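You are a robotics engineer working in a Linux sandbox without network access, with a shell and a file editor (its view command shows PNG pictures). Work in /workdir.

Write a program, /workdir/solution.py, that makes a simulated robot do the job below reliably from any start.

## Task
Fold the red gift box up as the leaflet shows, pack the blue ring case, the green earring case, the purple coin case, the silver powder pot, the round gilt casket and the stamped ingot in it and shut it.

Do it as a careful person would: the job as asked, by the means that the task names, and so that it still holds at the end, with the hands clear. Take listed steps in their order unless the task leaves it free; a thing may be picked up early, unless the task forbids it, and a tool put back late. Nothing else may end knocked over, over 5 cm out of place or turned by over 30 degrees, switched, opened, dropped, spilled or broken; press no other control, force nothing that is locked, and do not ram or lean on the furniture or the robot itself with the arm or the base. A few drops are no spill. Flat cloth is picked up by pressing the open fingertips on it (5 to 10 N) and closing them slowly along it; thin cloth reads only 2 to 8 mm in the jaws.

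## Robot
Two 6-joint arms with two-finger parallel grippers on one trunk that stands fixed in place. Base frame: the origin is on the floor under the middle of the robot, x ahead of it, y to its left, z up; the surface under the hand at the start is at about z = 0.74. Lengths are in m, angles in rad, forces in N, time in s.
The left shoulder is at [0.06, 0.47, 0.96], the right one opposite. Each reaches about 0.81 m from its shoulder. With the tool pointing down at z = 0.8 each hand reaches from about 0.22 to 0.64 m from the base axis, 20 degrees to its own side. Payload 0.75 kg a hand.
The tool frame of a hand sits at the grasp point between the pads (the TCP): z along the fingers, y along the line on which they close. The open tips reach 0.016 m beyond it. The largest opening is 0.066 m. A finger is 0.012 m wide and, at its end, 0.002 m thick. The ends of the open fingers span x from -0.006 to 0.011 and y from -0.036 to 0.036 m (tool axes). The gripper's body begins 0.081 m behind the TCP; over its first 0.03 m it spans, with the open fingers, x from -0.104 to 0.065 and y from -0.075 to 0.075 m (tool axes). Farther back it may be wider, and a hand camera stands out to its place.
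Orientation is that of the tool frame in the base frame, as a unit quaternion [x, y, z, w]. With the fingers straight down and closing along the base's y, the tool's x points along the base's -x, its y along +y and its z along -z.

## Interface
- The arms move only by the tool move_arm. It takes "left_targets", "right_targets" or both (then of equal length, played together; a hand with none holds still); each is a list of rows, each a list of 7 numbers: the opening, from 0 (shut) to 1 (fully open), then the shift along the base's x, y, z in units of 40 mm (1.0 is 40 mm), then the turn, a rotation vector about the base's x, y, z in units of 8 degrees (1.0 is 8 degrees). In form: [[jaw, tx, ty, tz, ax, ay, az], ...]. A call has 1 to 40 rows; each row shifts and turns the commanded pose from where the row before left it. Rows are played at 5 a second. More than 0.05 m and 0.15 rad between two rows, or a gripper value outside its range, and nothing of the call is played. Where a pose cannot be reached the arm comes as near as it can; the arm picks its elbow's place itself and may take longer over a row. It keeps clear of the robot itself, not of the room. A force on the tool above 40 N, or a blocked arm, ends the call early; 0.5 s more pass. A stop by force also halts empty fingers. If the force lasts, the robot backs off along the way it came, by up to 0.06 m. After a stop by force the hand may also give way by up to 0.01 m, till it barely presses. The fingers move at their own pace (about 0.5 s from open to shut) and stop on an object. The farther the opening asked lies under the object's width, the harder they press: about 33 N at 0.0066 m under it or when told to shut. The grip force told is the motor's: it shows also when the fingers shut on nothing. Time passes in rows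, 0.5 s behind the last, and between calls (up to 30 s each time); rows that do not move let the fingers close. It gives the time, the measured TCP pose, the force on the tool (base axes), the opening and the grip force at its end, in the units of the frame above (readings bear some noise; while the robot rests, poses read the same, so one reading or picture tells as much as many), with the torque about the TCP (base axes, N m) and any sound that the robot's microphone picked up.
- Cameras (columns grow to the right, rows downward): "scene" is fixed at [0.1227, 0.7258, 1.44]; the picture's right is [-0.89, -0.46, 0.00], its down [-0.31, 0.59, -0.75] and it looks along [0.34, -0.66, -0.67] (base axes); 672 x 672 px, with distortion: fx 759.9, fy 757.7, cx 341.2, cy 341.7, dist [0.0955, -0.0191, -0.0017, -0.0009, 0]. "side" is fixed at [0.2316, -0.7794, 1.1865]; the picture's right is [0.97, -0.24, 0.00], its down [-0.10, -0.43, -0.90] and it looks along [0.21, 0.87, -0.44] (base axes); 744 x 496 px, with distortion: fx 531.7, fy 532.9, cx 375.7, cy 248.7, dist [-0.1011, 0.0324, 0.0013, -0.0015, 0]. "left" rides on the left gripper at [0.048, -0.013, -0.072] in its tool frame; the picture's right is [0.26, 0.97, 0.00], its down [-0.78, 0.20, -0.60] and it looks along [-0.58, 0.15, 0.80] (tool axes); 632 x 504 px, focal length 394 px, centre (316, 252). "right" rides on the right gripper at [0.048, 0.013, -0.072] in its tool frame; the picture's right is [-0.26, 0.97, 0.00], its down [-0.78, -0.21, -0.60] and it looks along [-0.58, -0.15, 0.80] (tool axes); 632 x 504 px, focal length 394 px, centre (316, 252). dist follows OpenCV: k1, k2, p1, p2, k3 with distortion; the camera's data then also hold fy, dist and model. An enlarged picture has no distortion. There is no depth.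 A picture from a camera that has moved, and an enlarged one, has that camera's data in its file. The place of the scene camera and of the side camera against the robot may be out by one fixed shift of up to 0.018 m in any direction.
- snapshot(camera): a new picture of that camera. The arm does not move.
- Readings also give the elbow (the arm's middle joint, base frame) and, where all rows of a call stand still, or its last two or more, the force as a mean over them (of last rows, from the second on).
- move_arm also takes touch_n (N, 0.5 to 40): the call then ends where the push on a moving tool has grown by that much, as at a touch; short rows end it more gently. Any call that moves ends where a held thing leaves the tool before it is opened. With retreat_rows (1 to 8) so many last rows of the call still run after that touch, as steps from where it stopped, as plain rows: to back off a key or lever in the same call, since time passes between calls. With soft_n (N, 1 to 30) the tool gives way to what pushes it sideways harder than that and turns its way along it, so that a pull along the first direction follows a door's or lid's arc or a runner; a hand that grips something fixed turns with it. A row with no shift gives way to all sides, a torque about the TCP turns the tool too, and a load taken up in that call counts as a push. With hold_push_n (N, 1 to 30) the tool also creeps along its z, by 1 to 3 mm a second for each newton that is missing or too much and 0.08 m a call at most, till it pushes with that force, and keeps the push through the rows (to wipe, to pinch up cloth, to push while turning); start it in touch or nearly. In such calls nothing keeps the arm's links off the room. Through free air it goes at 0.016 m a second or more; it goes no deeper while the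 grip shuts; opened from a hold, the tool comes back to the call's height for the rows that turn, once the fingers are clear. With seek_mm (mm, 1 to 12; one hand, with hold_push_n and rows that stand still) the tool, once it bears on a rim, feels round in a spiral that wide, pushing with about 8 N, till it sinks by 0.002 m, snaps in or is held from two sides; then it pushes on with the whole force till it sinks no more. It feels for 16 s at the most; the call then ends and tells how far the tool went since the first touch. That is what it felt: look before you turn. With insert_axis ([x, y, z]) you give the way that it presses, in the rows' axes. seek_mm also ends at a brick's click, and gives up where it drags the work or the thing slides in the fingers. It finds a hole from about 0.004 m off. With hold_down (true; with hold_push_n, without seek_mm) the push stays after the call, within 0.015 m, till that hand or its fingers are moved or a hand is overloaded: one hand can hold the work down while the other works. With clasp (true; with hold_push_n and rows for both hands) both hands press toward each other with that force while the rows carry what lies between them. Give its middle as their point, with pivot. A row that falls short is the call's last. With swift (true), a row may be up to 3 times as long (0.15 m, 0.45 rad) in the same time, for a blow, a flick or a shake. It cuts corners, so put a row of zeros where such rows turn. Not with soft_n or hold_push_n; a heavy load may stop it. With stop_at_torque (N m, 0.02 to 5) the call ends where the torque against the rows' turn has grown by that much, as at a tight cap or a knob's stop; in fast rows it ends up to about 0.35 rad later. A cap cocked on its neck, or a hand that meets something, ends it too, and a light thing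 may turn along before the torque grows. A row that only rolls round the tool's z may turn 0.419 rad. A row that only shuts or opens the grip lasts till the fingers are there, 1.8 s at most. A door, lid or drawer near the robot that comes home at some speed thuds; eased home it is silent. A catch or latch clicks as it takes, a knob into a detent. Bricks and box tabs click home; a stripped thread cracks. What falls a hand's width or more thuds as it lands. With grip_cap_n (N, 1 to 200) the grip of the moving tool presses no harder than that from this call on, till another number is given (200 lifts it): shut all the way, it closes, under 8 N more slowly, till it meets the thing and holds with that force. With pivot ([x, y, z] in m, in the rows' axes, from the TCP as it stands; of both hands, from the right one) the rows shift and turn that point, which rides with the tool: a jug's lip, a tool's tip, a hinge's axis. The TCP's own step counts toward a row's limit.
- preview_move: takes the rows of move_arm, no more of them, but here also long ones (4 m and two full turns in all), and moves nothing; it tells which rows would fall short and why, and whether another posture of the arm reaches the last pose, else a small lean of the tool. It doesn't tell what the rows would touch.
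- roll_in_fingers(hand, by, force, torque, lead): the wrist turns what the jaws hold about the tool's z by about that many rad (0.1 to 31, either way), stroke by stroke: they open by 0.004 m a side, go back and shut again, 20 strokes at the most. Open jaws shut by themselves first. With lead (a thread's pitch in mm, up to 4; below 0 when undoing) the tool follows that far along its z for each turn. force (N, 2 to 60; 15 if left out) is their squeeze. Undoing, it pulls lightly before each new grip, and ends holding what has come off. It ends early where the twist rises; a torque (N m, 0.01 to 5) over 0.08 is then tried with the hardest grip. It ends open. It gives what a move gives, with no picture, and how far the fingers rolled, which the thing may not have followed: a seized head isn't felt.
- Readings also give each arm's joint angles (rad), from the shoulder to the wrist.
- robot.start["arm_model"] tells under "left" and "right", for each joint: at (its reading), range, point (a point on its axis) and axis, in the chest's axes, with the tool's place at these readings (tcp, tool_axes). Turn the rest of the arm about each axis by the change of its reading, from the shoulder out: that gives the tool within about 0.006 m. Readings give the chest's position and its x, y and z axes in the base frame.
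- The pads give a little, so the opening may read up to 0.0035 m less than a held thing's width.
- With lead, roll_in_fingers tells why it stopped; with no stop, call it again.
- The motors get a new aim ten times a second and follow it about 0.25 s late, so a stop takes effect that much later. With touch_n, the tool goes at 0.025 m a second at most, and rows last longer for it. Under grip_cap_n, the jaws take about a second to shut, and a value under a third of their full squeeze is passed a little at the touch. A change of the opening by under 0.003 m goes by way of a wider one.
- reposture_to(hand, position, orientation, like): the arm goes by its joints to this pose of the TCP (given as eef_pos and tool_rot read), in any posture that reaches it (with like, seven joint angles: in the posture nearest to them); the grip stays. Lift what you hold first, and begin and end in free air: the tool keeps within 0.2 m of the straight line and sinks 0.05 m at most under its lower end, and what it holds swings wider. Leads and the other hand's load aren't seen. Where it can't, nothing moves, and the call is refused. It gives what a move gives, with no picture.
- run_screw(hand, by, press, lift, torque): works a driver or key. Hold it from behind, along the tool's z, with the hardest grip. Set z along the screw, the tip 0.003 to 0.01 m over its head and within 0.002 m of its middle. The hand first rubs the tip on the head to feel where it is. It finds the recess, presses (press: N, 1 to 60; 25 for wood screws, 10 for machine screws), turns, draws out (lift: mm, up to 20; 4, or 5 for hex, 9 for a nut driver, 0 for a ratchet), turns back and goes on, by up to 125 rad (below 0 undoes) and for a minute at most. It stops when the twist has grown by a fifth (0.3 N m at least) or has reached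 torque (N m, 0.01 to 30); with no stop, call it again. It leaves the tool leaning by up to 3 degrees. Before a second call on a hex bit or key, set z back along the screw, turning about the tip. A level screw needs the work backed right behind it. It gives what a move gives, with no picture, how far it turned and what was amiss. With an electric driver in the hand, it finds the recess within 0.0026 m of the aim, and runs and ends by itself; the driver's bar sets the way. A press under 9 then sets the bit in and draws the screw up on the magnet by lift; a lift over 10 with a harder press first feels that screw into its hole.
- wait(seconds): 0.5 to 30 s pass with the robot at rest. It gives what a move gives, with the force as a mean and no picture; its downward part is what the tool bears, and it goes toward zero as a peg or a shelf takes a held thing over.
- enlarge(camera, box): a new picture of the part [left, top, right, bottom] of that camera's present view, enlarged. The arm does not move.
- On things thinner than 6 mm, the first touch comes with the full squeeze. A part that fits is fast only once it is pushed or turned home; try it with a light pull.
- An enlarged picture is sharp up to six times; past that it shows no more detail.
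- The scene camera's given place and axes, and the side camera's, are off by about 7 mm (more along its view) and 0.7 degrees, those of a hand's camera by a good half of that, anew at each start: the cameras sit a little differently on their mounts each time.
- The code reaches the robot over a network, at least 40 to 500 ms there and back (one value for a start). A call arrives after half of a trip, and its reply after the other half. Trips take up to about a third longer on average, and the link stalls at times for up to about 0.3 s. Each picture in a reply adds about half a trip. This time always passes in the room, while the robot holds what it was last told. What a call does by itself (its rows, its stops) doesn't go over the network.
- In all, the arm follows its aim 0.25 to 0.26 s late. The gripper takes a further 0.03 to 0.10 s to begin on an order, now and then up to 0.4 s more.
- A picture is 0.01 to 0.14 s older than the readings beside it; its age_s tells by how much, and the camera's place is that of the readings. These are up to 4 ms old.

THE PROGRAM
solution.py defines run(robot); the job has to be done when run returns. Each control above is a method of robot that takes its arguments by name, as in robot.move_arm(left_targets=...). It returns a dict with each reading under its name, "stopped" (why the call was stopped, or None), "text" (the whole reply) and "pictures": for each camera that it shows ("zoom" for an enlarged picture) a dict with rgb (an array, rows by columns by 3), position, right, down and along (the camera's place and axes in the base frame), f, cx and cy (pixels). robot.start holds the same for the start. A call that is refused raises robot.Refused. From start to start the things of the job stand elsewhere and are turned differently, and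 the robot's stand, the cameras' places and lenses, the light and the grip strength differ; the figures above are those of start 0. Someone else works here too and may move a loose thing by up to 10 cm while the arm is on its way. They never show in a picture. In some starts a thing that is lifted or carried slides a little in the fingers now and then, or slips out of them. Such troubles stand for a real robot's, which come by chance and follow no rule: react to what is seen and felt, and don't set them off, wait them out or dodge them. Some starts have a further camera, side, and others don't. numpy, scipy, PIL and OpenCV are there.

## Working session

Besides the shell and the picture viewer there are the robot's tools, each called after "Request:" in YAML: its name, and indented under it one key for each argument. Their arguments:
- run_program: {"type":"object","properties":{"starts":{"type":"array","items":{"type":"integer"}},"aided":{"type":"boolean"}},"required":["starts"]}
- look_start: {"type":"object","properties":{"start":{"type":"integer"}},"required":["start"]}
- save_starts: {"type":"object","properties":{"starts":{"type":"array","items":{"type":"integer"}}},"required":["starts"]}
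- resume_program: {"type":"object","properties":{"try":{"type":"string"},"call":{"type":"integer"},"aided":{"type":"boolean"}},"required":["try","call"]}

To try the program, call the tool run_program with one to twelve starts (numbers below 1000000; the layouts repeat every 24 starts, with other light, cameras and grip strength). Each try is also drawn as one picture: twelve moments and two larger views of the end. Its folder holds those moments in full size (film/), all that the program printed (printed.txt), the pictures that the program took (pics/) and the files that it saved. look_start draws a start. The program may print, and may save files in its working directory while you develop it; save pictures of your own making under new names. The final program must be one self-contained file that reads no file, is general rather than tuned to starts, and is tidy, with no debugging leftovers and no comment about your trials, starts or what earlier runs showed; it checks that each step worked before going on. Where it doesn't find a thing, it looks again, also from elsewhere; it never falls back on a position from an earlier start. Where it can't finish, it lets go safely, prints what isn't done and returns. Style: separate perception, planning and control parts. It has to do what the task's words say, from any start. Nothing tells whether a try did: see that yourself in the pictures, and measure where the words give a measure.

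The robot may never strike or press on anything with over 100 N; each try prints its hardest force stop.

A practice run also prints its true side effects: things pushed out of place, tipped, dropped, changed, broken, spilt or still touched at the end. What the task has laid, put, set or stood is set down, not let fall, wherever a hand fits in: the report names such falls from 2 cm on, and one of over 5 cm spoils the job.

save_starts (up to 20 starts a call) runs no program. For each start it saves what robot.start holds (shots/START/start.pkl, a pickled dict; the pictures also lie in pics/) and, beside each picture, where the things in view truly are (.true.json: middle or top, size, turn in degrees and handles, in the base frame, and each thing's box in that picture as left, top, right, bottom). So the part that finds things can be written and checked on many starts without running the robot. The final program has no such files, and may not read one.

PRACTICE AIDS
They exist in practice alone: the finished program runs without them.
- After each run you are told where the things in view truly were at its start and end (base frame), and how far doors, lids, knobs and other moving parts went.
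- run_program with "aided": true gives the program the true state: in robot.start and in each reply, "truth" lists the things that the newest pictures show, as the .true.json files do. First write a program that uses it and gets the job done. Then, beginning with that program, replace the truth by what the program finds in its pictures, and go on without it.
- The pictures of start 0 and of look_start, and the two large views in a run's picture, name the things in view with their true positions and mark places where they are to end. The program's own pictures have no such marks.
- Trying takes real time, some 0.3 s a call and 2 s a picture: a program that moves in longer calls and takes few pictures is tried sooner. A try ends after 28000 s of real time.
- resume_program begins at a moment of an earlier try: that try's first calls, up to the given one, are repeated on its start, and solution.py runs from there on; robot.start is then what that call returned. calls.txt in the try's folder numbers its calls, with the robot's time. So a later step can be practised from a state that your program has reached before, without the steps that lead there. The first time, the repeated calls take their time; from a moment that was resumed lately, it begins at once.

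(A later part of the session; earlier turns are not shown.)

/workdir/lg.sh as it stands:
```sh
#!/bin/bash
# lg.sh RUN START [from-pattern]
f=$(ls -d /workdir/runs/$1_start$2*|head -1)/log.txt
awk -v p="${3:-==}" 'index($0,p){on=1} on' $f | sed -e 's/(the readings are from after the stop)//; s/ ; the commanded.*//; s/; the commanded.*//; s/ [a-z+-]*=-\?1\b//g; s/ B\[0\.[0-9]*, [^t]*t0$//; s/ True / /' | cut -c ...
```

Request:
run_program:
  starts: [3,7,10,12,13,15,16,17,19,20]
  aided: true

```text
start 3: the program ran to its end; ended at 856 s after 397 calls; force stops 7, the hardest at 52 N; side effects: none; picture: runs/020_start3/film.png
truly, at the start (base frame, m): red gift box middle [0.447, -0.121, 0.741], turned -11.0 degrees; blue ring case middle [0.544, 0.217, 0.75], turned 103.0 degrees; red gift box inside top [0.447, -0.119, 0.743], turned -11.0 degrees; green earring case middle [0.403, 0.402, 0.749], turned 153.0 degrees; purple coin case middle [0.437, -0.362, 0.748], turned 47.0 degrees; silver powder pot middle [0.365, 0.329, 0.75], turned 140.0 degrees; round gilt casket middle [0.416, -0.472, 0.75], turned 180.0 degrees; stamped ingot middle [0.536, -0.367, 0.748], turned -124.0 degrees; red gift box wall top middle [0.425, -0.238, 0.741], turned to -0.0 degrees (shut 90.0, open 0.0); red gift box left lid wing middle [0.373, 0.079, 0.741], turned to 0.0 degrees (shut 90.0, open 0.0); red gift box front wall middle [0.43, -0.212, 0.741], turned to -0.0 degrees (shut 90.0, open 0.0); red gift box inner wall middle [0.42, -0.264, 0.741], turned to -0.0 degrees (shut 90.0, open 0.0); red gift box left back ear middle [0.346, -0.008, 0.741], turned to 0.0 degrees (shut 90.0, open 0.0); red gift box left front ear middle [0.312,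 -0.192, 0.741], turned to -0.0 degrees (shut 90.0, open 0.0); red gift box lid middle [0.48, 0.056, 0.741], turned to -0.0 degrees (shut 90.0, open 0.0); red gift box right front ear middle [0.547, -0.236, 0.741], turned to -0.0 degrees (shut 90.0, open 0.0)
truly, at the end (base frame, m): red gift box middle [0.442, -0.043, 0.741], turned 0.0 degrees; blue ring case middle [0.499, -0.022, 0.753], turned 3.0 degrees; red gift box inside top [0.442, -0.041, 0.743], turned 0.0 degrees; green earring case middle [0.444, -0.009, 0.752], turned 90.0 degrees; purple coin case middle [0.494, -0.063, 0.751], turned 90.0 degrees; silver powder pot middle [0.392, -0.069, 0.753], turned 36.0 degrees; round gilt casket middle [0.442, -0.065, 0.753], turned -89.0 degrees; stamped ingot middle [0.388, -0.023, 0.751], turned -90.0 degrees; red gift box inner wall middle [0.441, -0.16, 0.798], turned to 16.7 degrees (shut 90.0, open 0.0); red gift box wall top middle [0.441, -0.151, 0.773], turned to 16.6 degrees (shut 90.0, open 0.0); red gift box left front ear middle [0.371, -0.113, 0.767], turned to 79.9 degrees (shut 90.0, open 0.0); red gift box front wall middle [0.441, -0.131, 0.756], turned to 38.0 degrees (shut 90.0, open 0.0); red gift box lid flap middle [0.442, 0.033, 0.923], turned to 4.8 degrees (shut 90.0, open 0.0); red gift box lid middle [0.442, 0.047, 0.841], turned to 47.9 degrees (shut 90.0, open 0.0); red gift box left lid wing middle [0.353, 0.03, 0.842], turned to 98.9 degrees (shut 90.0, open 0.0); red gift box right front ear middle [0.511, -0.114, 0.767], turned to 80.0 degrees (shut 90.0, open 0.0)
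truly, parts that move: red gift box wall top turns from 90 (shut) to 0 (open) degrees: -0 at the start, -0.3 to 40.5 on the way, 16.6 at the end; red gift box left lid wing turns from 90 (shut) to 0 (open) degrees: 0 at the start, 0 to 168.6 on the way, 98.9 at the end; red gift box front wall turns from 90 (shut) to 0 (open) degrees: -0 at the start, -3.4 to 96.2 on the way, 38 at the end; red gift box inner wall turns from 90 (shut) to 0 (open) degrees: -0 at the start, -0.1 to 39.2 on the way, 16.7 at the end; red gift box left back ear turns from 90 (shut) to 0 (open) degrees: 0 at the start, -44.8 to 155.6 on the way, 84.6 at the end; red gift box left front ear turns from 90 (shut) to 0 (open) degrees: -0 at the start, -44.9 to 154 on the way, 79.9 at the end; red gift box lid turns from 90 (shut) to 0 (open) degrees: -0 at the start, -0.8 to 85 on the way, 47.9 at the end; red gift box right front ear turns from 90 (shut) to 0 (open) degrees: -0 at the start, -27.9 to 154.5 on the way, 80 at the end

start 7: the program ran to its end; ended at 463 s after 226 calls; force stops 2, the hardest at 40 N; side effects: none; picture: runs/020_start7/film.png
truly, at the start (base frame, m): red gift box middle [0.461, -0.071, 0.741], turned 20.0 degrees; blue ring case middle [0.376, 0.277, 0.75], turned 25.0 degrees; red gift box inside top [0.461, -0.07, 0.743], turned 20.0 degrees; green earring case middle [0.388, 0.411, 0.749], turned 104.0 degrees; purple coin case middle [0.389, -0.418, 0.748], turned 140.0 degrees; silver powder pot middle [0.541, 0.375, 0.75], turned 177.0 degrees; round gilt casket middle [0.318, -0.286, 0.75], turned -151.0 degrees; stamped ingot middle [0.638, -0.411, 0.748], turned -142.0 degrees; red gift box left front ear middle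 [0.38, -0.201, 0.741], turned to -0.0 degrees (shut 90.0, open 0.0); red gift box left lid wing middle [0.296, 0.064, 0.741], turned to 0.0 degrees (shut 90.0, open 0.0); red gift box lid middle [0.4, 0.098, 0.741], turned to -0.0 degrees (shut 90.0, open 0.0); red gift box lid flap middle [0.372, 0.176, 0.741], turned to 0.0 degrees (shut 90.0, open 0.0); red gift box left side middle [0.348, -0.112, 0.741], turned to 0.0 degrees (shut 90.0, open 0.0); red gift box back wall middle [0.43, 0.016, 0.741], turned to -0.0 degrees (shut 90.0, open 0.0); red gift box left back ear middle [0.317, -0.025, 0.741], turned to 0.0 degrees (shut 90.0, open 0.0); red gift box front wall middle [0.493, -0.159, 0.741], turned to -0.0 degrees (shut 90.0, open 0.0)
truly, at the end (base frame, m): red gift box middle [0.402, 0.03, 0.742], turned 3.0 degrees; blue ring case middle [0.375, 0.356, 0.75], turned 3.0 degrees; red gift box inside top [0.402, 0.031, 0.743], turned 3.0 degrees; green earring case middle [0.388, 0.411, 0.749], turned 104.0 degrees; purple coin case middle [0.389, -0.418, 0.748], turned 140.0 degrees; silver powder pot middle [0.541, 0.375, 0.75], turned 177.0 degrees; round gilt casket middle [0.318, -0.286, 0.75], turned -151.0 degrees; stamped ingot middle [0.638, -0.411, 0.748], turned -142.0 degrees; red gift box lid flap middle [0.388, 0.292, 0.742], turned to 0.2 degrees (shut 90.0, open 0.0); red gift box lid middle [0.393, 0.21, 0.741], turned to 0.0 degrees (shut 90.0, open 0.0); red gift box left lid wing middle [0.283, 0.207, 0.742], turned to 0.2 degrees (shut 90.0, open 0.0); red gift box right lid wing middle [0.502, 0.218, 0.742], turned to 0.3 degrees (shut 90.0, open 0.0); red gift box left back ear middle [0.319, 0.093, 0.773], turned to 85.2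 degrees (shut 90.0, open 0.0); red gift box back wall middle [0.397, 0.122, 0.742], turned to -0.0 degrees (shut 90.0, open 0.0); red gift box inner wall middle [0.408, -0.069, 0.809], turned to 25.2 degrees (shut 90.0, open 0.0); red gift box right back ear middle [0.476, 0.102, 0.771], turned to 84.1 degrees (shut 90.0, open 0.0)
truly, parts that move: red gift box left front ear turns from 90 (shut) to 0 (open) degrees: -0 at the start, -3.3 to 154.7 on the way, 78.6 at the end; red gift box left lid wing turns from 90 (shut) to 0 (open) degrees: 0 at the start, 0 to 0.2 on the way, 0.2 at the end; red gift box lid turns from 90 (shut) to 0 (open) degrees: -0 at the start, -0.3 to 2.1 on the way, 0 at the end; red gift box lid flap turns from 90 (shut) to 0 (open) degrees: 0 at the start, 0 to 0.3 on the way, 0.2 at the end; red gift box left side turns from 90 (shut) to 0 (open) degrees: 0 at the start, 0 to 136 on the way, 78.1 at the end; red gift box back wall turns from 90 (shut) to 0 (open) degrees: -0 at the start, -1.5 to 0.7 on the way, -0 at the end; red gift box left back ear turns from 90 (shut) to 0 (open) degrees: 0 at the start, -4.4 to 153.9 on the way, 85.2 at the end; red gift box front wall turns from 90 (shut) to 0 (open) degrees: -0 at the start, -3.8 to 98.7 on the way, 55 at the end

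start 10: the program ran to its end; ended at 179 s after 82 calls; force stops 0; side effects: none; picture: runs/020_start10/film.png
truly, at the start (base frame, m): red gift box middle [0.429, -0.106, 0.741], turned -8.0 degrees; blue ring case middle [0.502, 0.432, 0.75], turned 41.0 degrees; red gift box inside top [0.43, -0.104, 0.743], turned -8.0 degrees; green earring case middle [0.588, 0.188, 0.749], turned 24.0 degrees; purple coin case middle [0.424, -0.429, 0.748], turned 115.0 degrees; silver powder pot middle [0.426, 0.251, 0.75], turned -160.0 degrees; round gilt casket middle [0.608, -0.276, 0.75], turned -162.0 degrees; stamped ingot middle [0.428, -0.325, 0.748], turned -6.0 degrees; red gift box left lid wing middle [0.348, 0.091, 0.741], turned to 0.0 degrees (shut 90.0, open 0.0); red gift box inner wall middle [0.408, -0.251, 0.741], turned to -0.0 degrees (shut 90.0, open 0.0); red gift box wall top middle [0.412, -0.225, 0.741], turned to -0.0 degrees (shut 90.0, open 0.0); red gift box front wall middle [0.416, -0.198, 0.741], turned to -0.0 degrees (shut 90.0, open 0.0); red gift box left back ear middle [0.324, 0.003, 0.741], turned to 0.0 degrees (shut 90.0, open 0.0); red gift box lid middle [0.456, 0.072, 0.741], turned to -0.0 degrees (shut 90.0, open 0.0); red gift box right front ear middle [0.534, -0.218, 0.741], turned to -0.0 degrees (shut 90.0, open 0.0); red gift box lid flap middle [0.468, 0.154, 0.741], turned to 0.0 degrees (shut 90.0, open 0.0)
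truly, at the end (base frame, m): red gift box middle [0.435, 0.04, 0.741], turned -2.0 degrees; blue ring case middle [0.502, 0.432, 0.75], turned 41.0 degrees; red gift box inside top [0.435, 0.041, 0.743], turned -2.0 degrees; green earring case middle [0.602, 0.228, 0.749], turned -28.0 degrees; purple coin case middle [0.424, -0.429, 0.748], turned 115.0 degrees; silver powder pot middle [0.426, 0.345, 0.75], turned -174.0 degrees; round gilt casket middle [0.608, -0.276, 0.75], turned -162.0 degrees; stamped ingot middle [0.428, -0.325, 0.748], turned -6.0 degrees; red gift box lid flap middle [0.445, 0.303, 0.742], turned to 0.4 degrees (shut 90.0, open 0.0); red gift box inner wall middle [0.429, -0.106, 0.742], turned to -0.0 degrees (shut 90.0, open 0.0); red gift box left lid wing middle [0.333, 0.227, 0.742], turned to 0.4 degrees (shut 90.0, open 0.0); red gift box wall top middle [0.43, -0.08, 0.742], turned to 0.4 degrees (shut 90.0, open 0.0); red gift box lid middle [0.442, 0.22, 0.742], turned to -0.1 degrees (shut 90.0, open 0.0); red gift box left front ear middle [0.311, -0.051, 0.742], turned to 0.5 degrees (shut 90.0, open 0.0); wooden cloth tray middle [0.455, -0.655, 0.75], turned 0.0 degrees; red gift box front wall middle [0.431, -0.053, 0.742], turned to 0.5 degrees (shut 90.0, open 0.0)
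truly, parts that move: red gift box left lid wing turns from 90 (shut) to 0 (open) degrees: 0 at the start, 0 to 0.4 on the way, 0.4 at the end; red gift box inner wall turns from 90 (shut) to 0 (open) degrees: -0 at the start, -0 to -0 on the way, -0 at the end; red gift box wall top turns from 90 (shut) to 0 (open) degrees: -0 at the start, -0 to 0.7 on the way, 0.4 at the end; red gift box front wall turns from 90 (shut) to 0 (open) degrees: -0 at the start, -0 to 0.5 on the way, 0.5 at the end; red gift box left back ear turns from 90 (shut) to 0 (open) degrees: 0 at the start, 0 to 1.3 on the way, 1.3 at the end; red gift box lid turns from 90 (shut) to 0 (open) degrees: -0 at the start, -0.2 to 0.1 on the way, -0.1 at the end; red gift box right front ear turns from 90 (shut) to 0 (open) degrees: -0 at the start, -0 to -0 on the way, -0 at the end; red gift box lid flap turns from 90 (shut) to 0 (open) degrees: 0 at the start, 0 to 0.5 on the way, 0.4 at the end

start 12: the program ran to its end; ended at 815 s after 384 calls; force stops 25, the hardest at 71 N; side effects: gift ring was dropped, not set down; blue ring case was let fall 6 cm into its place; round gilt casket was let fall 4 cm into its place; picture: runs/020_start12/film.png
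truly, at the start (base frame, m): red gift box middle [0.473, -0.032, 0.741], turned 22.0 degrees; blue ring case middle [0.464, 0.315, 0.75], turned 149.0 degrees; red gift box inside top [0.472, -0.03, 0.743], turned 22.0 degrees; green earring case middle [0.541, 0.275, 0.749], turned 126.0 degrees; purple coin case middle [0.419, -0.428, 0.748], turned 32.0 degrees; silver powder pot middle [0.645, 0.268, 0.75], turned -148.0 degrees; round gilt casket middle [0.344, -0.389, 0.75], turned 149.0 degrees; stamped ingot middle [0.548, -0.419, 0.748], turned 26.0 degrees; red gift box left lid wing middle [0.303, 0.097, 0.741], turned to 0.0 degrees (shut 90.0, open 0.0); red gift box lid middle [0.406, 0.135, 0.741], turned to -0.0 degrees (shut 90.0, open 0.0); red gift box left front ear middle [0.397, -0.165, 0.741], turned to -0.0 degrees (shut 90.0, open 0.0); red gift box lid flap middle [0.375, 0.212, 0.741], turned to 0.0 degrees (shut 90.0, open 0.0); red gift box left back ear middle [0.327, 0.009, 0.741], turned to 0.0 degrees (shut 90.0, open 0.0); red gift box left side middle [0.361, -0.077, 0.741], turned to 0.0 degrees (shut 90.0, open 0.0); red gift box back wall middle [0.438, 0.054, 0.741], turned to -0.0 degrees (shut 90.0, open 0.0); red gift box right lid wing middle [0.507, 0.179, 0.741], turned to 0.0 degrees (shut 90.0, open 0.0)
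truly, at the end (base frame, m): red gift box middle [0.432, -0.044, 0.741], turned 2.0 degrees; blue ring case middle [0.496, -0.022, 0.753], turned -79.0 degrees; red gift box inside top [0.432, -0.043, 0.743], turned 2.0 degrees; green earring case middle [0.432, -0.014, 0.752], turned 89.0 degrees; purple coin case middle [0.502, -0.076, 0.751], turned 92.0 degrees; silver powder pot middle [0.38, -0.071, 0.761], turned 143.0 degrees; round gilt casket middle [0.353, -0.385, 0.75], turned 134.0 degrees; stamped ingot middle [0.382, -0.032, 0.751], turned 92.0 degrees; red gift box inner wall middle [0.436, -0.162, 0.799], turned to 19.3 degrees (shut 90.0, open 0.0); red gift box wall top middle [0.435, -0.152, 0.774], turned to 11.1 degrees (shut 90.0, open 0.0); red gift box left lid wing middle [0.319, 0.038, 0.845], turned to -1.2 degrees (shut 90.0, open 0.0); red gift box left front ear middle [0.363, -0.118, 0.769], turned to 79.2 degrees (shut 90.0, open 0.0); red gift box front wall middle [0.435, -0.132, 0.757], turned to 39.9 degrees (shut 90.0, open 0.0); red gift box lid middle [0.429, 0.042, 0.842], turned to 47.3 degrees (shut 90.0, open 0.0); red gift box lid flap middle [0.43, 0.012, 0.901], turned to 91.9 degrees (shut 90.0, open 0.0); red gift box right front ear middle [0.504, -0.113, 0.768], turned to 80.1 degrees (shut 90.0, open 0.0)
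truly, parts that move: red gift box left lid wing turns from 90 (shut) to 0 (open) degrees: 0 at the start, -1.2 to 0.9 on the way, -1.2 at the end; red gift box lid turns from 90 (shut) to 0 (open) degrees: -0 at the start, -0.3 to 83.2 on the way, 47.3 at the end; red gift box left front ear turns from 90 (shut) to 0 (open) degrees: -0 at the start, -12.6 to 154.7 on the way, 79.2 at the end; red gift box lid flap turns from 90 (shut) to 0 (open) degrees: 0 at the start, 0 to 159.5 on the way, 91.9 at the end; red gift box left back ear turns from 90 (shut) to 0 (open) degrees: 0 at the start, -12.6 to 154.9 on the way, 114.8 at the end; red gift box left side turns from 90 (shut) to 0 (open) degrees: 0 at the start, 0 to 140.5 on the way, 76.1 at the end; red gift box back wall turns from 90 (shut) to 0 (open) degrees: -0 at the start, -0.7 to 96.4 on the way, 91.8 at the end; red gift box right lid wing turns from 90 (shut) to 0 (open) degrees: 0 at the start, -0.1 to 0.5 on the way, 0 at the end

start 13: the program ran to its end; ended at 1029 s after 405 calls; force stops 17, the hardest at 66 N; side effects: none; picture: runs/020_start13/film.png
truly, at the start (base frame, m): red gift box middle [0.467, -0.121, 0.741], turned 14.0 degrees; blue ring case middle [0.341, 0.211, 0.75], turned 32.0 degrees; red gift box inside top [0.467, -0.119, 0.743], turned 14.0 degrees; green earring case middle [0.434, 0.375, 0.749], turned 23.0 degrees; purple coin case middle [0.633, -0.394, 0.748], turned 75.0 degrees; silver powder pot middle [0.606, 0.201, 0.75], turned 117.0 degrees; round gilt casket middle [0.707, -0.326, 0.75], turned 128.0 degrees; stamped ingot middle [0.459, -0.385, 0.748], turned -142.0 degrees; red gift box inner wall middle [0.502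, -0.263, 0.741], turned to -0.0 degrees (shut 90.0, open 0.0); red gift box wall top middle [0.496, -0.237, 0.741], turned to -0.0 degrees (shut 90.0, open 0.0); red gift box left lid wing middle [0.317, 0.031, 0.741], turned to 0.0 degrees (shut 90.0, open 0.0); red gift box left front ear middle [0.373, -0.241, 0.741], turned to -0.0 degrees (shut 90.0, open 0.0); red gift box front wall middle [0.489, -0.211, 0.741], turned to -0.0 degrees (shut 90.0, open 0.0); red gift box left back ear middle [0.329, -0.06, 0.741], turned to 0.0 degrees (shut 90.0, open 0.0); red gift box lid middle [0.424, 0.054, 0.741], turned to -0.0 degrees (shut 90.0, open 0.0); red gift box lid flap middle [0.405, 0.135, 0.741], turned to 0.0 degrees (shut 90.0, open 0.0)
truly, at the end (base frame, m): red gift box middle [0.416, -0.007, 0.741], turned 1.0 degrees; blue ring case middle [0.17, 0.036, 0.065], turned -40.0 degrees; red gift box inside top [0.416, -0.005, 0.743], turned 1.0 degrees; green earring case middle [0.434, 0.375, 0.749], turned 23.0 degrees; purple coin case middle [0.467, -0.04, 0.751], turned -177.0 degrees; silver powder pot middle [0.611, 0.2, 0.75], turned 116.0 degrees; round gilt casket middle [0.414, -0.039, 0.753], turned -156.0 degrees; stamped ingot middle [0.362, 0.007, 0.751], turned -89.0 degrees; red gift box inner wall middle [0.419, -0.124, 0.799], turned to 24.6 degrees (shut 90.0, open 0.0); red gift box wall top middle [0.418, -0.114, 0.775], turned to 6.0 degrees (shut 90.0, open 0.0); red gift box lid flap middle [0.41, 0.235, 0.792], turned to 76.4 degrees (shut 90.0, open 0.0); red gift box left front ear middle [0.343, -0.08, 0.771], turned to 79.5 degrees (shut 90.0, open 0.0); red gift box front wall middle [0.418, -0.094, 0.757], turned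 to 40.5 degrees (shut 90.0, open 0.0); red gift box left lid wing middle [0.302, 0.172, 0.763], turned to 1.0 degrees (shut 90.0, open 0.0); red gift box right front ear middle [0.49, -0.076, 0.77], turned to 79.8 degrees (shut 90.0, open 0.0); red gift box lid middle [0.411, 0.171, 0.762], turned to -0.5 degrees (shut 90.0, open 0.0)
truly, parts that move: red gift box inner wall turns from 90 (shut) to 0 (open) degrees: -0 at the start, -0.2 to 63.4 on the way, 24.6 at the end; red gift box wall top turns from 90 (shut) to 0 (open) degrees: -0 at the start, -0.3 to 24.2 on the way, 6 at the end; red gift box left lid wing turns from 90 (shut) to 0 (open) degrees: 0 at the start, 0 to 1.1 on the way, 1 at the end; red gift box left front ear turns from 90 (shut) to 0 (open) degrees: -0 at the start, -5.6 to 153.7 on the way, 79.5 at the end; red gift box front wall turns from 90 (shut) to 0 (open) degrees: -0 at the start, -3.8 to 94.2 on the way, 40.5 at the end; red gift box left back ear turns from 90 (shut) to 0 (open) degrees: 0 at the start, -5.7 to 154.9 on the way, 87.2 at the end; red gift box lid turns from 90 (shut) to 0 (open) degrees: -0 at the start, -0.5 to 13.3 on the way, -0.5 at the end; red gift box lid flap turns from 90 (shut) to 0 (open) degrees: 0 at the start, 0 to 155.4 on the way, 76.4 at the end

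start 15: the program ran to its end; ended at 873 s after 449 calls; force stops 53, the hardest at 92 N; side effects: none; picture: runs/020_start15/film.png
truly, at the start (base frame, m): red gift box middle [0.455, -0.056, 0.741], turned 7.0 degrees; blue ring case middle [0.408, 0.312, 0.75], turned -145.0 degrees; red gift box inside top [0.455, -0.054, 0.743], turned 7.0 degrees; green earring case middle [0.582, 0.318, 0.749], turned 104.0 degrees; purple coin case middle [0.587, -0.371, 0.748], turned -107.0 degrees; silver powder pot middle [0.501, 0.351, 0.75], turned -116.0 degrees; round gilt casket middle [0.34, -0.392, 0.75], turned -68.0 degrees; stamped ingot middle [0.43, -0.294, 0.748], turned -88.0 degrees; red gift box left front ear middle [0.347, -0.165, 0.741], turned to -0.0 degrees (shut 90.0, open 0.0); red gift box left side middle [0.336, -0.071, 0.741], turned to 0.0 degrees (shut 90.0, open 0.0); red gift box front wall middle [0.466, -0.148, 0.741], turned to -0.0 degrees (shut 90.0, open 0.0); red gift box wall top middle [0.47, -0.175, 0.741], turned to -0.0 degrees (shut 90.0, open 0.0); red gift box left back ear middle [0.324, 0.021, 0.741], turned to 0.0 degrees (shut 90.0, open 0.0); red gift box inner wall middle [0.473, -0.201, 0.741], turned to -0.0 degrees (shut 90.0, open 0.0); red gift box left lid wing middle [0.323, 0.112, 0.741], turned to 0.0 degrees (shut 90.0, open 0.0); red gift box back wall middle [0.443, 0.036, 0.741], turned to -0.0 degrees (shut 90.0, open 0.0)
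truly, at the end (base frame, m): red gift box middle [0.461, 0.024, 0.741], turned -3.0 degrees; blue ring case middle [0.452, 0.334, 0.75], turned -162.0 degrees; red gift box inside top [0.461, 0.026, 0.743], turned -3.0 degrees; green earring case middle [0.582, 0.318, 0.749], turned 104.0 degrees; purple coin case middle [0.515, -0.006, 0.751], turned -9.0 degrees; silver powder pot middle [0.505, 0.355, 0.75], turned -117.0 degrees; round gilt casket middle [0.462, -0.001, 0.753], turned 5.0 degrees; stamped ingot middle [0.411, 0.044, 0.751], turned -94.0 degrees; red gift box lid flap middle [0.475, 0.287, 0.742], turned to 0.6 degrees (shut 90.0, open 0.0); red gift box left lid wing middle [0.361, 0.213, 0.742], turned to 0.6 degrees (shut 90.0, open 0.0); red gift box lid middle [0.47, 0.204, 0.742], turned to -0.1 degrees (shut 90.0, open 0.0); red gift box left back ear middle [0.386, 0.097, 0.772], turned to 85.3 degrees (shut 90.0, open 0.0); red gift box inner wall middle [0.454, -0.096, 0.797], turned to 18.0 degrees (shut 90.0, open 0.0); red gift box back wall middle [0.466, 0.117, 0.742], turned to 0.1 degrees (shut 90.0, open 0.0); red gift box right lid wing middle [0.58, 0.201, 0.744], turned to 9.6 degrees (shut 90.0, open 0.0); red gift box wall top middle [0.455, -0.084, 0.774], turned to 6.1 degrees (shut 90.0, open 0.0)
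truly, parts that move: red gift box left front ear turns from 90 (shut) to 0 (open) degrees: -0 at the start, -6.8 to 154.1 on the way, 77.6 at the end; red gift box left side turns from 90 (shut) to 0 (open) degrees: 0 at the start, 0 to 137.8 on the way, 73 at the end; red gift box front wall turns from 90 (shut) to 0 (open) degrees: -0 at the start, -2.7 to 98.7 on the way, 39.1 at the end; red gift box wall top turns from 90 (shut) to 0 (open) degrees: -0 at the start, -0.4 to 26.8 on the way, 6.1 at the end; red gift box left back ear turns from 90 (shut) to 0 (open) degrees: 0 at the start, -6.8 to 154.7 on the way, 85.3 at the end; red gift box inner wall turns from 90 (shut) to 0 (open) degrees: -0 at the start, -0 to 49.5 on the way, 18 at the end; red gift box left lid wing turns from 90 (shut) to 0 (open) degrees: 0 at the start, 0 to 0.6 on the way, 0.6 at the end; red gift box back wall turns from 90 (shut) to 0 (open) degrees: -0 at the start, -0.6 to 0.8 on the way, 0.1 at the end

start 16: the program ran to its end; ended at 428 s after 194 calls; force stops 1, the hardest at 40 N; side effects: none; picture: runs/020_start16/film.png
truly, at the start (base frame, m): red gift box middle [0.433, -0.053, 0.741], turned 17.0 degrees; blue ring case middle [0.522, 0.227, 0.75], turned -105.0 degrees; red gift box inside top [0.432, -0.051, 0.743], turned 17.0 degrees; green earring case middle [0.627, 0.278, 0.749], turned 16.0 degrees; purple coin case middle [0.571, -0.369, 0.748], turned -93.0 degrees; silver powder pot middle [0.357, 0.407, 0.75], turned -13.0 degrees; round gilt casket middle [0.404, -0.293, 0.75], turned 93.0 degrees; stamped ingot middle [0.558, -0.293, 0.748], turned -19.0 degrees; red gift box left front ear middle [0.345, -0.178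, 0.741], turned to -0.0 degrees (shut 90.0, open 0.0); red gift box wall top middle [0.467, -0.167, 0.741], turned to -0.0 degrees (shut 90.0, open 0.0); red gift box inner wall middle [0.475, -0.193, 0.741], turned to -0.0 degrees (shut 90.0, open 0.0); red gift box front wall middle [0.46, -0.142, 0.741], turned to -0.0 degrees (shut 90.0, open 0.0); red gift box left side middle [0.318, -0.087, 0.741], turned to 0.0 degrees (shut 90.0, open 0.0); red gift box left lid wing middle [0.275, 0.091, 0.741], turned to 0.0 degrees (shut 90.0, open 0.0); red gift box left back ear middle [0.291, 0.001, 0.741], turned to 0.0 degrees (shut 90.0, open 0.0); red gift box lid middle [0.381, 0.12, 0.741], turned to -0.0 degrees (shut 90.0, open 0.0)
truly, at the end (base frame, m): red gift box middle [0.398, 0.034, 0.742], turned 1.0 degrees; blue ring case middle [0.577, 0.267, 0.75], turned -175.0 degrees; red gift box inside top [0.398, 0.036, 0.743], turned 1.0 degrees; green earring case middle [0.627, 0.278, 0.749], turned 16.0 degrees; purple coin case middle [0.571, -0.369, 0.748], turned -93.0 degrees; silver powder pot middle [0.357, 0.407, 0.75], turned -13.0 degrees; round gilt casket middle [0.404, -0.293, 0.75], turned 93.0 degrees; stamped ingot middle [0.558, -0.293, 0.748], turned -19.0 degrees; red gift box lid flap middle [0.395, 0.298, 0.742], turned to 0.2 degrees (shut 90.0, open 0.0); red gift box lid middle [0.396, 0.215, 0.741], turned to 0.0 degrees (shut 90.0, open 0.0); red gift box left lid wing middle [0.286, 0.216, 0.742], turned to 0.2 degrees (shut 90.0, open 0.0); red gift box right lid wing middle [0.505, 0.219, 0.742], turned to 0.2 degrees (shut 90.0, open 0.0); red gift box inner wall middle [0.4, -0.064, 0.807], turned to 35.8 degrees (shut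 90.0, open 0.0); red gift box left back ear middle [0.322, 0.101, 0.77], turned to 86.2 degrees (shut 90.0, open 0.0); red gift box back wall middle [0.397, 0.127, 0.742], turned to -0.0 degrees (shut 90.0, open 0.0); red gift box wall top middle [0.4, -0.065, 0.782], turned to 8.8 degrees (shut 90.0, open 0.0)
truly, parts that move: red gift box left front ear turns from 90 (shut) to 0 (open) degrees: -0 at the start, -11.5 to 154.5 on the way, 80.1 at the end; red gift box wall top turns from 90 (shut) to 0 (open) degrees: -0 at the start, -0.2 to 22.7 on the way, 8.8 at the end; red gift box inner wall turns from 90 (shut) to 0 (open) degrees: -0 at the start, -0.1 to 70 on the way, 35.8 at the end; red gift box front wall turns from 90 (shut) to 0 (open) degrees: -0 at the start, -2.3 to 94.5 on the way, 51.9 at the end; red gift box left side turns from 90 (shut) to 0 (open) degrees: 0 at the start, 0 to 140 on the way, 78 at the end; red gift box left lid wing turns from 90 (shut) to 0 (open) degrees: 0 at the start, 0 to 0.2 on the way, 0.2 at the end; red gift box left back ear turns from 90 (shut) to 0 (open) degrees: 0 at the start, -11.5 to 155.2 on the way, 86.2 at the end; red gift box lid turns from 90 (shut) to 0 (open) degrees: -0 at the start, -0.2 to 1.8 on the way, 0 at the end

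start 17: the program ran to its end; ended at 418 s after 191 calls; force stops 3, the hardest at 40 N; side effects: none; picture: runs/020_start17/film.png
truly, at the start (base frame, m): red gift box middle [0.425, -0.102, 0.741], turned -8.0 degrees; blue ring case middle [0.431, 0.284, 0.75], turned 10.0 degrees; red gift box inside top [0.425, -0.1, 0.743], turned -8.0 degrees; green earring case middle [0.482, 0.399, 0.749], turned 10.0 degrees; purple coin case middle [0.339, -0.318, 0.748], turned -168.0 degrees; silver powder pot middle [0.527, 0.249, 0.75], turned -57.0 degrees; round gilt casket middle [0.405, -0.377, 0.75], turned 22.0 degrees; stamped ingot middle [0.481, -0.408, 0.748], turned 6.0 degrees; red gift box left lid wing middle [0.343, 0.095, 0.741], turned to 0.0 degrees (shut 90.0, open 0.0); red gift box left back ear middle [0.32, 0.007, 0.741], turned to 0.0 degrees (shut 90.0, open 0.0); red gift box lid middle [0.452, 0.076, 0.741], turned to -0.0 degrees (shut 90.0, open 0.0); red gift box lid flap middle [0.464, 0.158, 0.741], turned to 0.0 degrees (shut 90.0, open 0.0); red gift box inner wall middle [0.404, -0.247, 0.741], turned to -0.0 degrees (shut 90.0, open 0.0); red gift box wall top middle [0.408, -0.22, 0.741], turned to -0.0 degrees (shut 90.0, open 0.0); red gift box front wall middle [0.412, -0.194, 0.741], turned to -0.0 degrees (shut 90.0, open 0.0); red gift box left front ear middle [0.293, -0.178, 0.741], turned to -0.0 degrees (shut 90.0, open 0.0)
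truly, at the end (base frame, m): red gift box middle [0.409, -0.033, 0.741], turned -1.0 degrees; blue ring case middle [0.423, 0.368, 0.75], turned 3.0 degrees; red gift box inside top [0.409, -0.031, 0.743], turned -1.0 degrees; green earring case middle [0.482, 0.399, 0.749], turned 10.0 degrees; purple coin case middle [0.339, -0.318, 0.748], turned -168.0 degrees; silver powder pot middle [0.552, 0.312, 0.75], turned -86.0 degrees; round gilt casket middle [0.405, -0.377, 0.75], turned 22.0 degrees; stamped ingot middle [0.481, -0.408, 0.748], turned 6.0 degrees; red gift box inner wall middle [0.407, -0.13, 0.809], turned to 20.8 degrees (shut 90.0, open 0.0); red gift box lid flap middle [0.416, 0.231, 0.742], turned to 0.2 degrees (shut 90.0, open 0.0); red gift box wall top middle [0.407, -0.13, 0.783], turned to 17.2 degrees (shut 90.0, open 0.0); red gift box left front ear middle [0.335, -0.102, 0.77], turned to 79.6 degrees (shut 90.0, open 0.0); red gift box front wall middle [0.407, -0.116, 0.761], turned to 54.2 degrees (shut 90.0, open 0.0); red gift box left lid wing middle [0.305, 0.153, 0.742], turned to 0.3 degrees (shut 90.0, open 0.0); red gift box lid middle [0.414, 0.148, 0.742], turned to -0.0 degrees (shut 90.0, open 0.0); red gift box right front ear middle [0.48, -0.105, 0.77], turned to 79.6 degrees (shut 90.0, open 0.0)
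truly, parts that move: red gift box left lid wing turns from 90 (shut) to 0 (open) degrees: 0 at the start, 0 to 0.3 on the way, 0.3 at the end; red gift box left back ear turns from 90 (shut) to 0 (open) degrees: 0 at the start, -15.8 to 154.7 on the way, 85.9 at the end; red gift box lid turns from 90 (shut) to 0 (open) degrees: -0 at the start, -0.3 to 1.9 on the way, -0 at the end; red gift box lid flap turns from 90 (shut) to 0 (open) degrees: 0 at the start, 0 to 0.3 on the way, 0.2 at the end; red gift box inner wall turns from 90 (shut) to 0 (open) degrees: -0 at the start, -0.1 to 43.1 on the way, 20.8 at the end; red gift box wall top turns from 90 (shut) to 0 (open) degrees: -0 at the start, -0.3 to 37.1 on the way, 17.2 at the end; red gift box front wall turns from 90 (shut) to 0 (open) degrees: -0 at the start, -3.1 to 97.1 on the way, 54.2 at the end; red gift box left front ear turns from 90 (shut) to 0 (open) degrees: -0 at the start, -15.8 to 154 on the way, 79.6 at the end

start 19: the program ran to its end; ended at 515 s after 266 calls; force stops 2, the hardest at 51 N; side effects: none; picture: runs/020_start19/film.png
truly, at the start (base frame, m): red gift box middle [0.431, -0.095, 0.741], turned 25.0 degrees; blue ring case middle [0.543, 0.297, 0.75], turned 105.0 degrees; red gift box inside top [0.43, -0.093, 0.743], turned 25.0 degrees; green earring case middle [0.526, 0.193, 0.749], turned -147.0 degrees; purple coin case middle [0.688, -0.431, 0.748], turned -123.0 degrees; silver powder pot middle [0.361, 0.365, 0.75], turned 5.0 degrees; round gilt casket middle [0.602, -0.34, 0.75], turned 34.0 degrees; stamped ingot middle [0.455, -0.355, 0.748], turned -148.0 degrees; red gift box left front ear middle [0.363, -0.232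, 0.741], turned to -0.0 degrees (shut 90.0, open 0.0); red gift box front wall middle [0.47, -0.179, 0.741], turned to -0.0 degrees (shut 90.0, open 0.0); red gift box wall top middle [0.482, -0.203, 0.741], turned to -0.0 degrees (shut 90.0, open 0.0); red gift box left side middle [0.322, -0.146, 0.741], turned to 0.0 degrees (shut 90.0, open 0.0); red gift box inner wall middle [0.493, -0.227, 0.741], turned to -0.0 degrees (shut 90.0, open 0.0); red gift box lid middle [0.353, 0.068, 0.741], turned to -0.0 degrees (shut 90.0, open 0.0); red gift box lid flap middle [0.318, 0.143, 0.741], turned to 0.0 degrees (shut 90.0, open 0.0); red gift box left lid wing middle [0.253, 0.024, 0.741], turned to 0.0 degrees (shut 90.0, open 0.0)
truly, at the end (base frame, m): red gift box middle [0.376, 0.07, 0.742], turned 16.0 degrees; blue ring case middle [0.557, 0.303, 0.75], turned 107.0 degrees; red gift box inside top [0.375, 0.072, 0.743], turned 16.0 degrees; green earring case middle [0.573, 0.213, 0.749], turned 169.0 degrees; purple coin case middle [0.688, -0.431, 0.748], turned -123.0 degrees; silver powder pot middle [0.356, 0.378, 0.75], turned 1.0 degrees; round gilt casket middle [0.602, -0.34, 0.75], turned 34.0 degrees; stamped ingot middle [0.455, -0.355, 0.748], turned -148.0 degrees; red gift box left front ear middle [0.32, -0.021, 0.773], turned to 77.0 degrees (shut 90.0, open 0.0); red gift box left side middle [0.275, 0.042, 0.764], turned to 69.7 degrees (shut 90.0, open 0.0); red gift box lid flap middle [0.305, 0.324, 0.742], turned to 0.3 degrees (shut 90.0, open 0.0); red gift box front wall middle [0.401, -0.019, 0.742], turned to 0.9 degrees (shut 90.0, open 0.0); red gift box left lid wing middle [0.221, 0.217, 0.742], turned to 0.5 degrees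 (shut 90.0, open 0.0); red gift box wall top middle [0.408, -0.045, 0.742], turned to -0.1 degrees (shut 90.0, open 0.0); red gift box lid middle [0.327, 0.244, 0.742], turned to 0.0 degrees (shut 90.0, open 0.0); red gift box inner wall middle [0.415, -0.071, 0.743], turned to 0.1 degrees (shut 90.0, open 0.0)
truly, parts that move: red gift box left front ear turns from 90 (shut) to 0 (open) degrees: -0 at the start, -4.9 to 149.6 on the way, 77 at the end; red gift box front wall turns from 90 (shut) to 0 (open) degrees: -0 at the start, -0.1 to 3 on the way, 0.9 at the end; red gift box wall top turns from 90 (shut) to 0 (open) degrees: -0 at the start, -0.2 to 0.1 on the way, -0.1 at the end; red gift box left side turns from 90 (shut) to 0 (open) degrees: 0 at the start, 0 to 126.1 on the way, 69.7 at the end; red gift box inner wall turns from 90 (shut) to 0 (open) degrees: -0 at the start, -0 to 0.3 on the way, 0.1 at the end; red gift box lid turns from 90 (shut) to 0 (open) degrees: -0 at the start, -0.4 to 0.1 on the way, 0 at the end; red gift box lid flap turns from 90 (shut) to 0 (open) degrees: 0 at the start, 0 to 0.3 on the way, 0.3 at the end; red gift box left lid wing turns from 90 (shut) to 0 (open) degrees: 0 at the start, 0 to 0.6 on the way, 0.5 at the end

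start 20: the program ran to its end; ended at 840 s after 349 calls; force stops 2, the hardest at 40 N; side effects: gift box on the floor; gift pot on the floor; gift pot was dropped, not set down; silver powder pot was let fall 73 cm into its place; picture: runs/020_start20/film.png
truly, at the start (base frame, m): red gift box middle [0.45, -0.073, 0.741], turned -2.0 degrees; blue ring case middle [0.611, 0.303, 0.75], turned 32.0 degrees; red gift box inside top [0.45, -0.072, 0.743], turned -2.0 degrees; green earring case middle [0.445, 0.317, 0.749], turned -61.0 degrees; purple coin case middle [0.368, -0.409, 0.748], turned 10.0 degrees; silver powder pot middle [0.395, 0.393, 0.75], turned -15.0 degrees; round gilt casket middle [0.665, -0.326, 0.75], turned -113.0 degrees; stamped ingot middle [0.497, -0.338, 0.748], turned -84.0 degrees; red gift box left lid wing middle [0.348, 0.114, 0.741], turned to 0.0 degrees (shut 90.0, open 0.0); red gift box left back ear middle [0.334, 0.024, 0.741], turned to 0.0 degrees (shut 90.0, open 0.0); red gift box lid middle [0.458, 0.107, 0.741], turned to -0.0 degrees (shut 90.0, open 0.0); red gift box lid flap middle [0.461, 0.19, 0.741], turned to 0.0 degrees (shut 90.0, open 0.0); red gift box left front ear middle [0.327, -0.163, 0.741], turned to -0.0 degrees (shut 90.0, open 0.0); red gift box back wall middle [0.454, 0.019, 0.741], turned to -0.0 degrees (shut 90.0, open 0.0); red gift box wall top middle [0.446, -0.193, 0.741], turned to -0.0 degrees (shut 90.0, open 0.0); red gift box inner wall middle [0.445, -0.219, 0.741], turned to -0.0 degrees (shut 90.0, open 0.0)
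truly, at the end (base frame, m): red gift box middle [0.36, 0.016, 0.002], turned -76.0 degrees; blue ring case middle [0.384, -0.041, 0.75], turned 104.0 degrees; green earring case middle [0.434, 0.371, 0.749], turned -92.0 degrees; purple coin case middle [0.34, -0.048, 0.748], turned 14.0 degrees; silver powder pot middle [0.263, 0.064, 0.029], turned -130.0 degrees; round gilt casket middle [0.335, 0.006, 0.75], turned -115.0 degrees; stamped ingot middle [0.368, 0.07, 0.748], turned -166.0 degrees; wooden cloth tray middle [0.505, -0.655, 0.75], turned 0.0 degrees
truly, parts that move: red gift box left lid wing turns from 90 (shut) to 0 (open) degrees: 0 at the start, 0 to 0.4 on the way, 0.1 at the end; red gift box left back ear turns from 90 (shut) to 0 (open) degrees: 0 at the start, -21.1 to 153.7 on the way, 83 at the end; red gift box lid turns from 90 (shut) to 0 (open) degrees: -0 at the start, -0.3 to 1.5 on the way, 0 at the end; red gift box lid flap turns from 90 (shut) to 0 (open) degrees: 0 at the start, 0 to 157 on the way, 90.8 at the end; red gift box left front ear turns from 90 (shut) to 0 (open) degrees: -0 at the start, -21.1 to 154.7 on the way, 79.8 at the end; red gift box back wall turns from 90 (shut) to 0 (open) degrees: -0 at the start, -1.4 to 1 on the way, 0 at the end; red gift box wall top turns from 90 (shut) to 0 (open) degrees: -0 at the start, -0.3 to 16.5 on the way, 3.1 at the end; red gift box inner wall turns from 90 (shut) to 0 (open) degrees: -0 at the start, -0.1 to 89.6 on the way, 46.4 at the end
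```

```bash
cd /workdir
for s in 3 7 12 16 17 20; do echo "--- $s"; ./lg.sh 020 $s "== raise" | awk '/== carry|== flap|Traceback/{exit} {print}' | grep -E "raise|roll|down|off|TEXT|clicks" | sed -E 's/ r\[[^]]*\]//; s/ (bear|fear|side)[+-]=-?[0-9]+//g' | cut -c1-125 | head -17; done
```

```text
--- 3
== raise lean 0
#168 raise2 r e[0.6 -0.8 1.8] F[-6 -4 4] o29.9 g0 | inner=18 top=3 front=2
#169 raise4 r e[-0.5 -1.3 -1.5] F[-1 -0 -9] o30.0 g1 | inner=26 top=7 front=21
#170 raise8 r e[4.6 -2.1 1.0] F[-8 -7 3] o29.7 g1 | inner=28 top=8 front=78
#171 raise11 r e[1.1 2.8 1.9] F[9 3 -6] o29.6 g0 | inner=18 top=3 front=37
== roll 11 0
#173 roll4 r e[2.4 -2.1 0.1] F[1 -3 -7] o19.4 g0 | inner=19 top=4 front=73
#174 roll5 r e[-1.5 5.4 2.0] F[-5 -8 4] o34.7 g0 | top=9 inner=25 front=92
#175 roll6 r e[-1.5 4.7 2.0] F[-7 -9 9] o31.1 g0 | top=18 inner=39 front=95
#176 roll7 r e[-1.1 3.8 5.3] F[-13 -12 21] o28.4 g1 | top=39 inner=39 front=96
#177 roll8 r e[2.1 6.7 17.2] F[7 4 5] o22.5 g1 | top=40 inner=37 front=95
   TEXT stopped in row 4 (right hand): the force on the tool passed its limit at 40 N
#179 off r e[3.9 -1.7 -1.2] F[-1 -0 -6] o65.9 g0 | inner=18 top=19
clicks 0
--- 7
== raise lean 0
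#195 raise2 r e[-0.0 -2.0 -1.2] F[-7 -2 4] o29.7 g0 | inner=23
#196 raise4 r e[1.8 -4.7 -5.6] F[1 -0 -9] o29.9 g1 | inner=33 top=8 front=13
#197 raise8 r e[6.9 -5.4 -2.3] F[-8 -6 3] o29.7 g0 | inner=42 top=12 front=69
#198 raise11 r e[0.9 -2.4 -2.3] F[9 3 -6] o29.7 g0 | inner=24 top=4 front=31
== roll 15 0
#200 roll4 r e[4.7 -4.1 -4.6] F[-0 -1 -7] o19.5 g0 | top=5 inner=26 front=70
#201 roll5 r e[-1.7 3.1 -3.6] F[-2 -5 -0] o34.4 g0 | top=8 inner=30 front=91
#202 roll6 r e[-1.8 5.4 -1.4] F[-7 -8 7] o35.7 g0 | top=16 inner=48 front=97
#203 roll7 r e[-1.5 3.1 7.9] F[-16 -15 25] o32.0 g1 | top=24 inner=49 front=98
#204 roll8 r e[-0.9 6.8 19.8] F[3 2 3] o22.7 g1 | top=26 inner=47 front=99
   TEXT stopped in row 4 (right hand): the force on the tool passed its limit at 40 N
#206 off r e[8.2 -1.9 -3.7] F[1 1 -6] o66.0 g0 | inner=25 top=10 front=55
clicks 0
== roll 9 0
#209 roll4 r e[1.9 -0.6 -0.5] F[-3 -3 -4] o20.0 g0 | top=10 inner=25 front=72
#210 roll5 r e[-9.0 13.1 0.3] F[-7 -5 3] o28.7 g0 | top=10 inner=25 front=72
--- 12
== raise lean 0
#166 raise2 r e[0.3 -2.1 -0.0] F[-6 -3 5] o30.2 g0 | inner=19
#167 raise4 r e[-1.3 -4.6 -4.4] F[-0 -1 -9] o30.3 g1 | inner=29 top=8 front=15
#168 raise8 r e[4.0 -5.7 -0.5] F[-6 -6 3] o30.3 g1 | inner=33 top=10 front=74
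#169 raise11 r e[-1.5 -0.5 -0.4] F[8 4 -6] o29.6 g0 | inner=20 top=3 front=34
== roll 15 0
#171 roll4 r e[1.8 -3.0 -1.7] F[-0 -2 -6] o20.2 g0 | inner=22 top=4 front=72
#172 roll5 r e[-4.1 5.7 0.5] F[-4 -7 1] o31.3 g0 | top=8 inner=27 front=92
#173 roll6 r e[-3.8 5.0 1.0] F[-6 -8 8] o36.4 g1 | top=17 inner=44 front=95
#174 roll7 r e[-3.6 3.7 7.6] F[-14 -14 24] o32.2 g1 | top=32 inner=46 front=96
#175 roll8 r e[-0.8 6.4 19.9] F[6 4 5] o26.2 g3 | top=33 inner=46 front=95
   TEXT stopped in row 4 (right hand): the force on the tool passed its limit at 40 N
#177 off r e[2.3 2.6 5.2] F[1 1 -6] o66.1 g0 | inner=22 top=14
clicks 0
--- 16
== raise lean 0
#164 raise2 r e[-0.0 -0.3 -1.3] F[-6 -4 6] o30.1 g0 | inner=20
#165 raise4 r e[-2.1 -2.0 -6.3] F[-0 -1 -10] o30.6 g1 | inner=28 top=7 front=18
#166 raise8 r e[2.1 -4.2 -1.7] F[-7 -7 3] o30.1 g1 | inner=32 top=8 front=77
#167 raise11 r e[-1.1 0.2 -1.9] F[9 2 -6] o30.0 g0 | inner=21 top=3 front=36
== roll 20 0
#169 roll4 r e[0.9 -2.0 -3.7] F[-0 -3 -8] o19.7 g0 | inner=22 top=4 front=73
#170 roll5 r e[-4.0 6.5 0.1] F[-6 -9 4] o34.3 g0 | inner=29 top=8 front=91
#171 roll6 r e[-3.9 6.3 -1.3] F[-7 -7 7] o41.2 g0 | top=18 inner=48 front=94
#172 roll7 r e[-3.0 2.2 7.6] F[-13 -16 25] o36.8 g0 | top=23 inner=61 front=94
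#173 roll8 r e[-1.5 3.6 17.6] F[7 5 3] o36.9 g7 | top=20 inner=70 front=93
   TEXT stopped in row 3 (right hand): the force on the tool passed its limit at 40 N
#175 off r e[3.4 2.3 7.3] F[-0 2 -7] o66.0 g0 | inner=36 top=8 front=52
clicks 0
== roll 9 0
#178 roll4 r e[-0.6 3.6 3.9] F[-6 -3 1] o19.7 g0 | inner=36 top=8 front=58
#179 roll5 r e[-9.5 14.3 5.6] F[-7 -5 3] o28.5 g0 | inner=36 top=8 front=58
--- 17
== raise lean 0
#163 raise2 r e[-0.9 -1.9 0.0] F[-6 -3 4] o30.6 g0 | inner=17 top=2
#164 raise4 r e[-2.1 -1.8 -4.0] F[-1 -3 -10] o30.9 g1 | inner=26 top=8 front=18
#165 raise8 r e[3.9 -2.6 -2.2] F[-8 -7 3] o30.7 g1 | inner=30 top=9 front=78
#166 raise11 r e[0.4 1.2 0.4] F[8 4 -6] o30.6 g0 | inner=19 top=3 front=36
== roll 15 0
#168 roll4 r e[2.8 -2.3 -3.1] F[1 -3 -8] o19.5 g0 | inner=20 top=4 front=73
#169 roll5 r e[-0.8 7.9 0.5] F[-2 -6 3] o31.4 g0 | top=9 inner=27 front=93
#170 roll6 r e[-1.1 7.0 -0.5] F[0 -5 7] o35.6 g0 | top=20 inner=43 front=96
#171 roll7 r e[-0.6 4.7 7.0] F[-14 -16 25] o31.9 g1 | top=33 inner=43 front=97
#172 roll8 r e[1.6 7.0 18.5] F[3 2 2] o29.3 g6 | top=34 inner=43 front=96
   TEXT stopped in row 4 (right hand): the force on the tool passed its limit at 40 N
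#174 off r e[4.0 0.7 -6.1] F[0 -0 -5] o65.9 g0 | inner=21 top=15 front=54
clicks 0
== roll 9 0
#177 roll4 r e[0.9 0.4 0.2] F[-4 -4 -1] o19.4 g0 | top=15 inner=21 front=70
#178 roll5 r e[-5.7 10.5 0.0] F[-5 -5 3] o29.0 g0 | top=16 inner=21 front=88
--- 20
== raise lean 0
#182 raise2 r e[0.3 -1.7 -0.2] F[-4 -4 5] o29.9 g0 | inner=31
#183 raise4 r e[0.6 -2.5 -2.9] F[4 0 -9] o30.4 g1 | inner=42 top=6 front=12
#184 raise8 r e[5.2 -5.0 -1.6] F[-8 -7 4] o30.1 g0 | inner=57 top=11 front=61
#185 raise11 r e[1.0 -1.7 -0.8] F[9 3 -6] o30.3 g0 | inner=31 top=2 front=28
== roll 15 0
#187 roll4 r e[2.3 -3.8 -2.4] F[1 -3 -8] o19.3 g0 | top=3 inner=34 front=70
#188 roll5 r e[-3.4 8.2 1.5] F[-6 -7 3] o34.3 g0 | top=6 inner=38 front=91
#189 roll6 r e[-3.4 5.4 0.1] F[-8 -8 8] o36.3 g0 | top=13 inner=60 front=93
#190 roll7 r e[-2.4 3.5 4.7] F[-10 -11 20] o32.8 g1 | top=16 inner=77 front=93
#191 roll8 r e[-0.1 3.5 13.0] F[7 5 1] o31.5 g8 | top=11 inner=89 front=92
   TEXT stopped in row 4 (right hand): the force on the tool passed its limit at 40 N
#193 off r e[6.6 -0.9 0.7] F[1 1 -6] o66.1 g0 | inner=47 top=3
clicks 0
```

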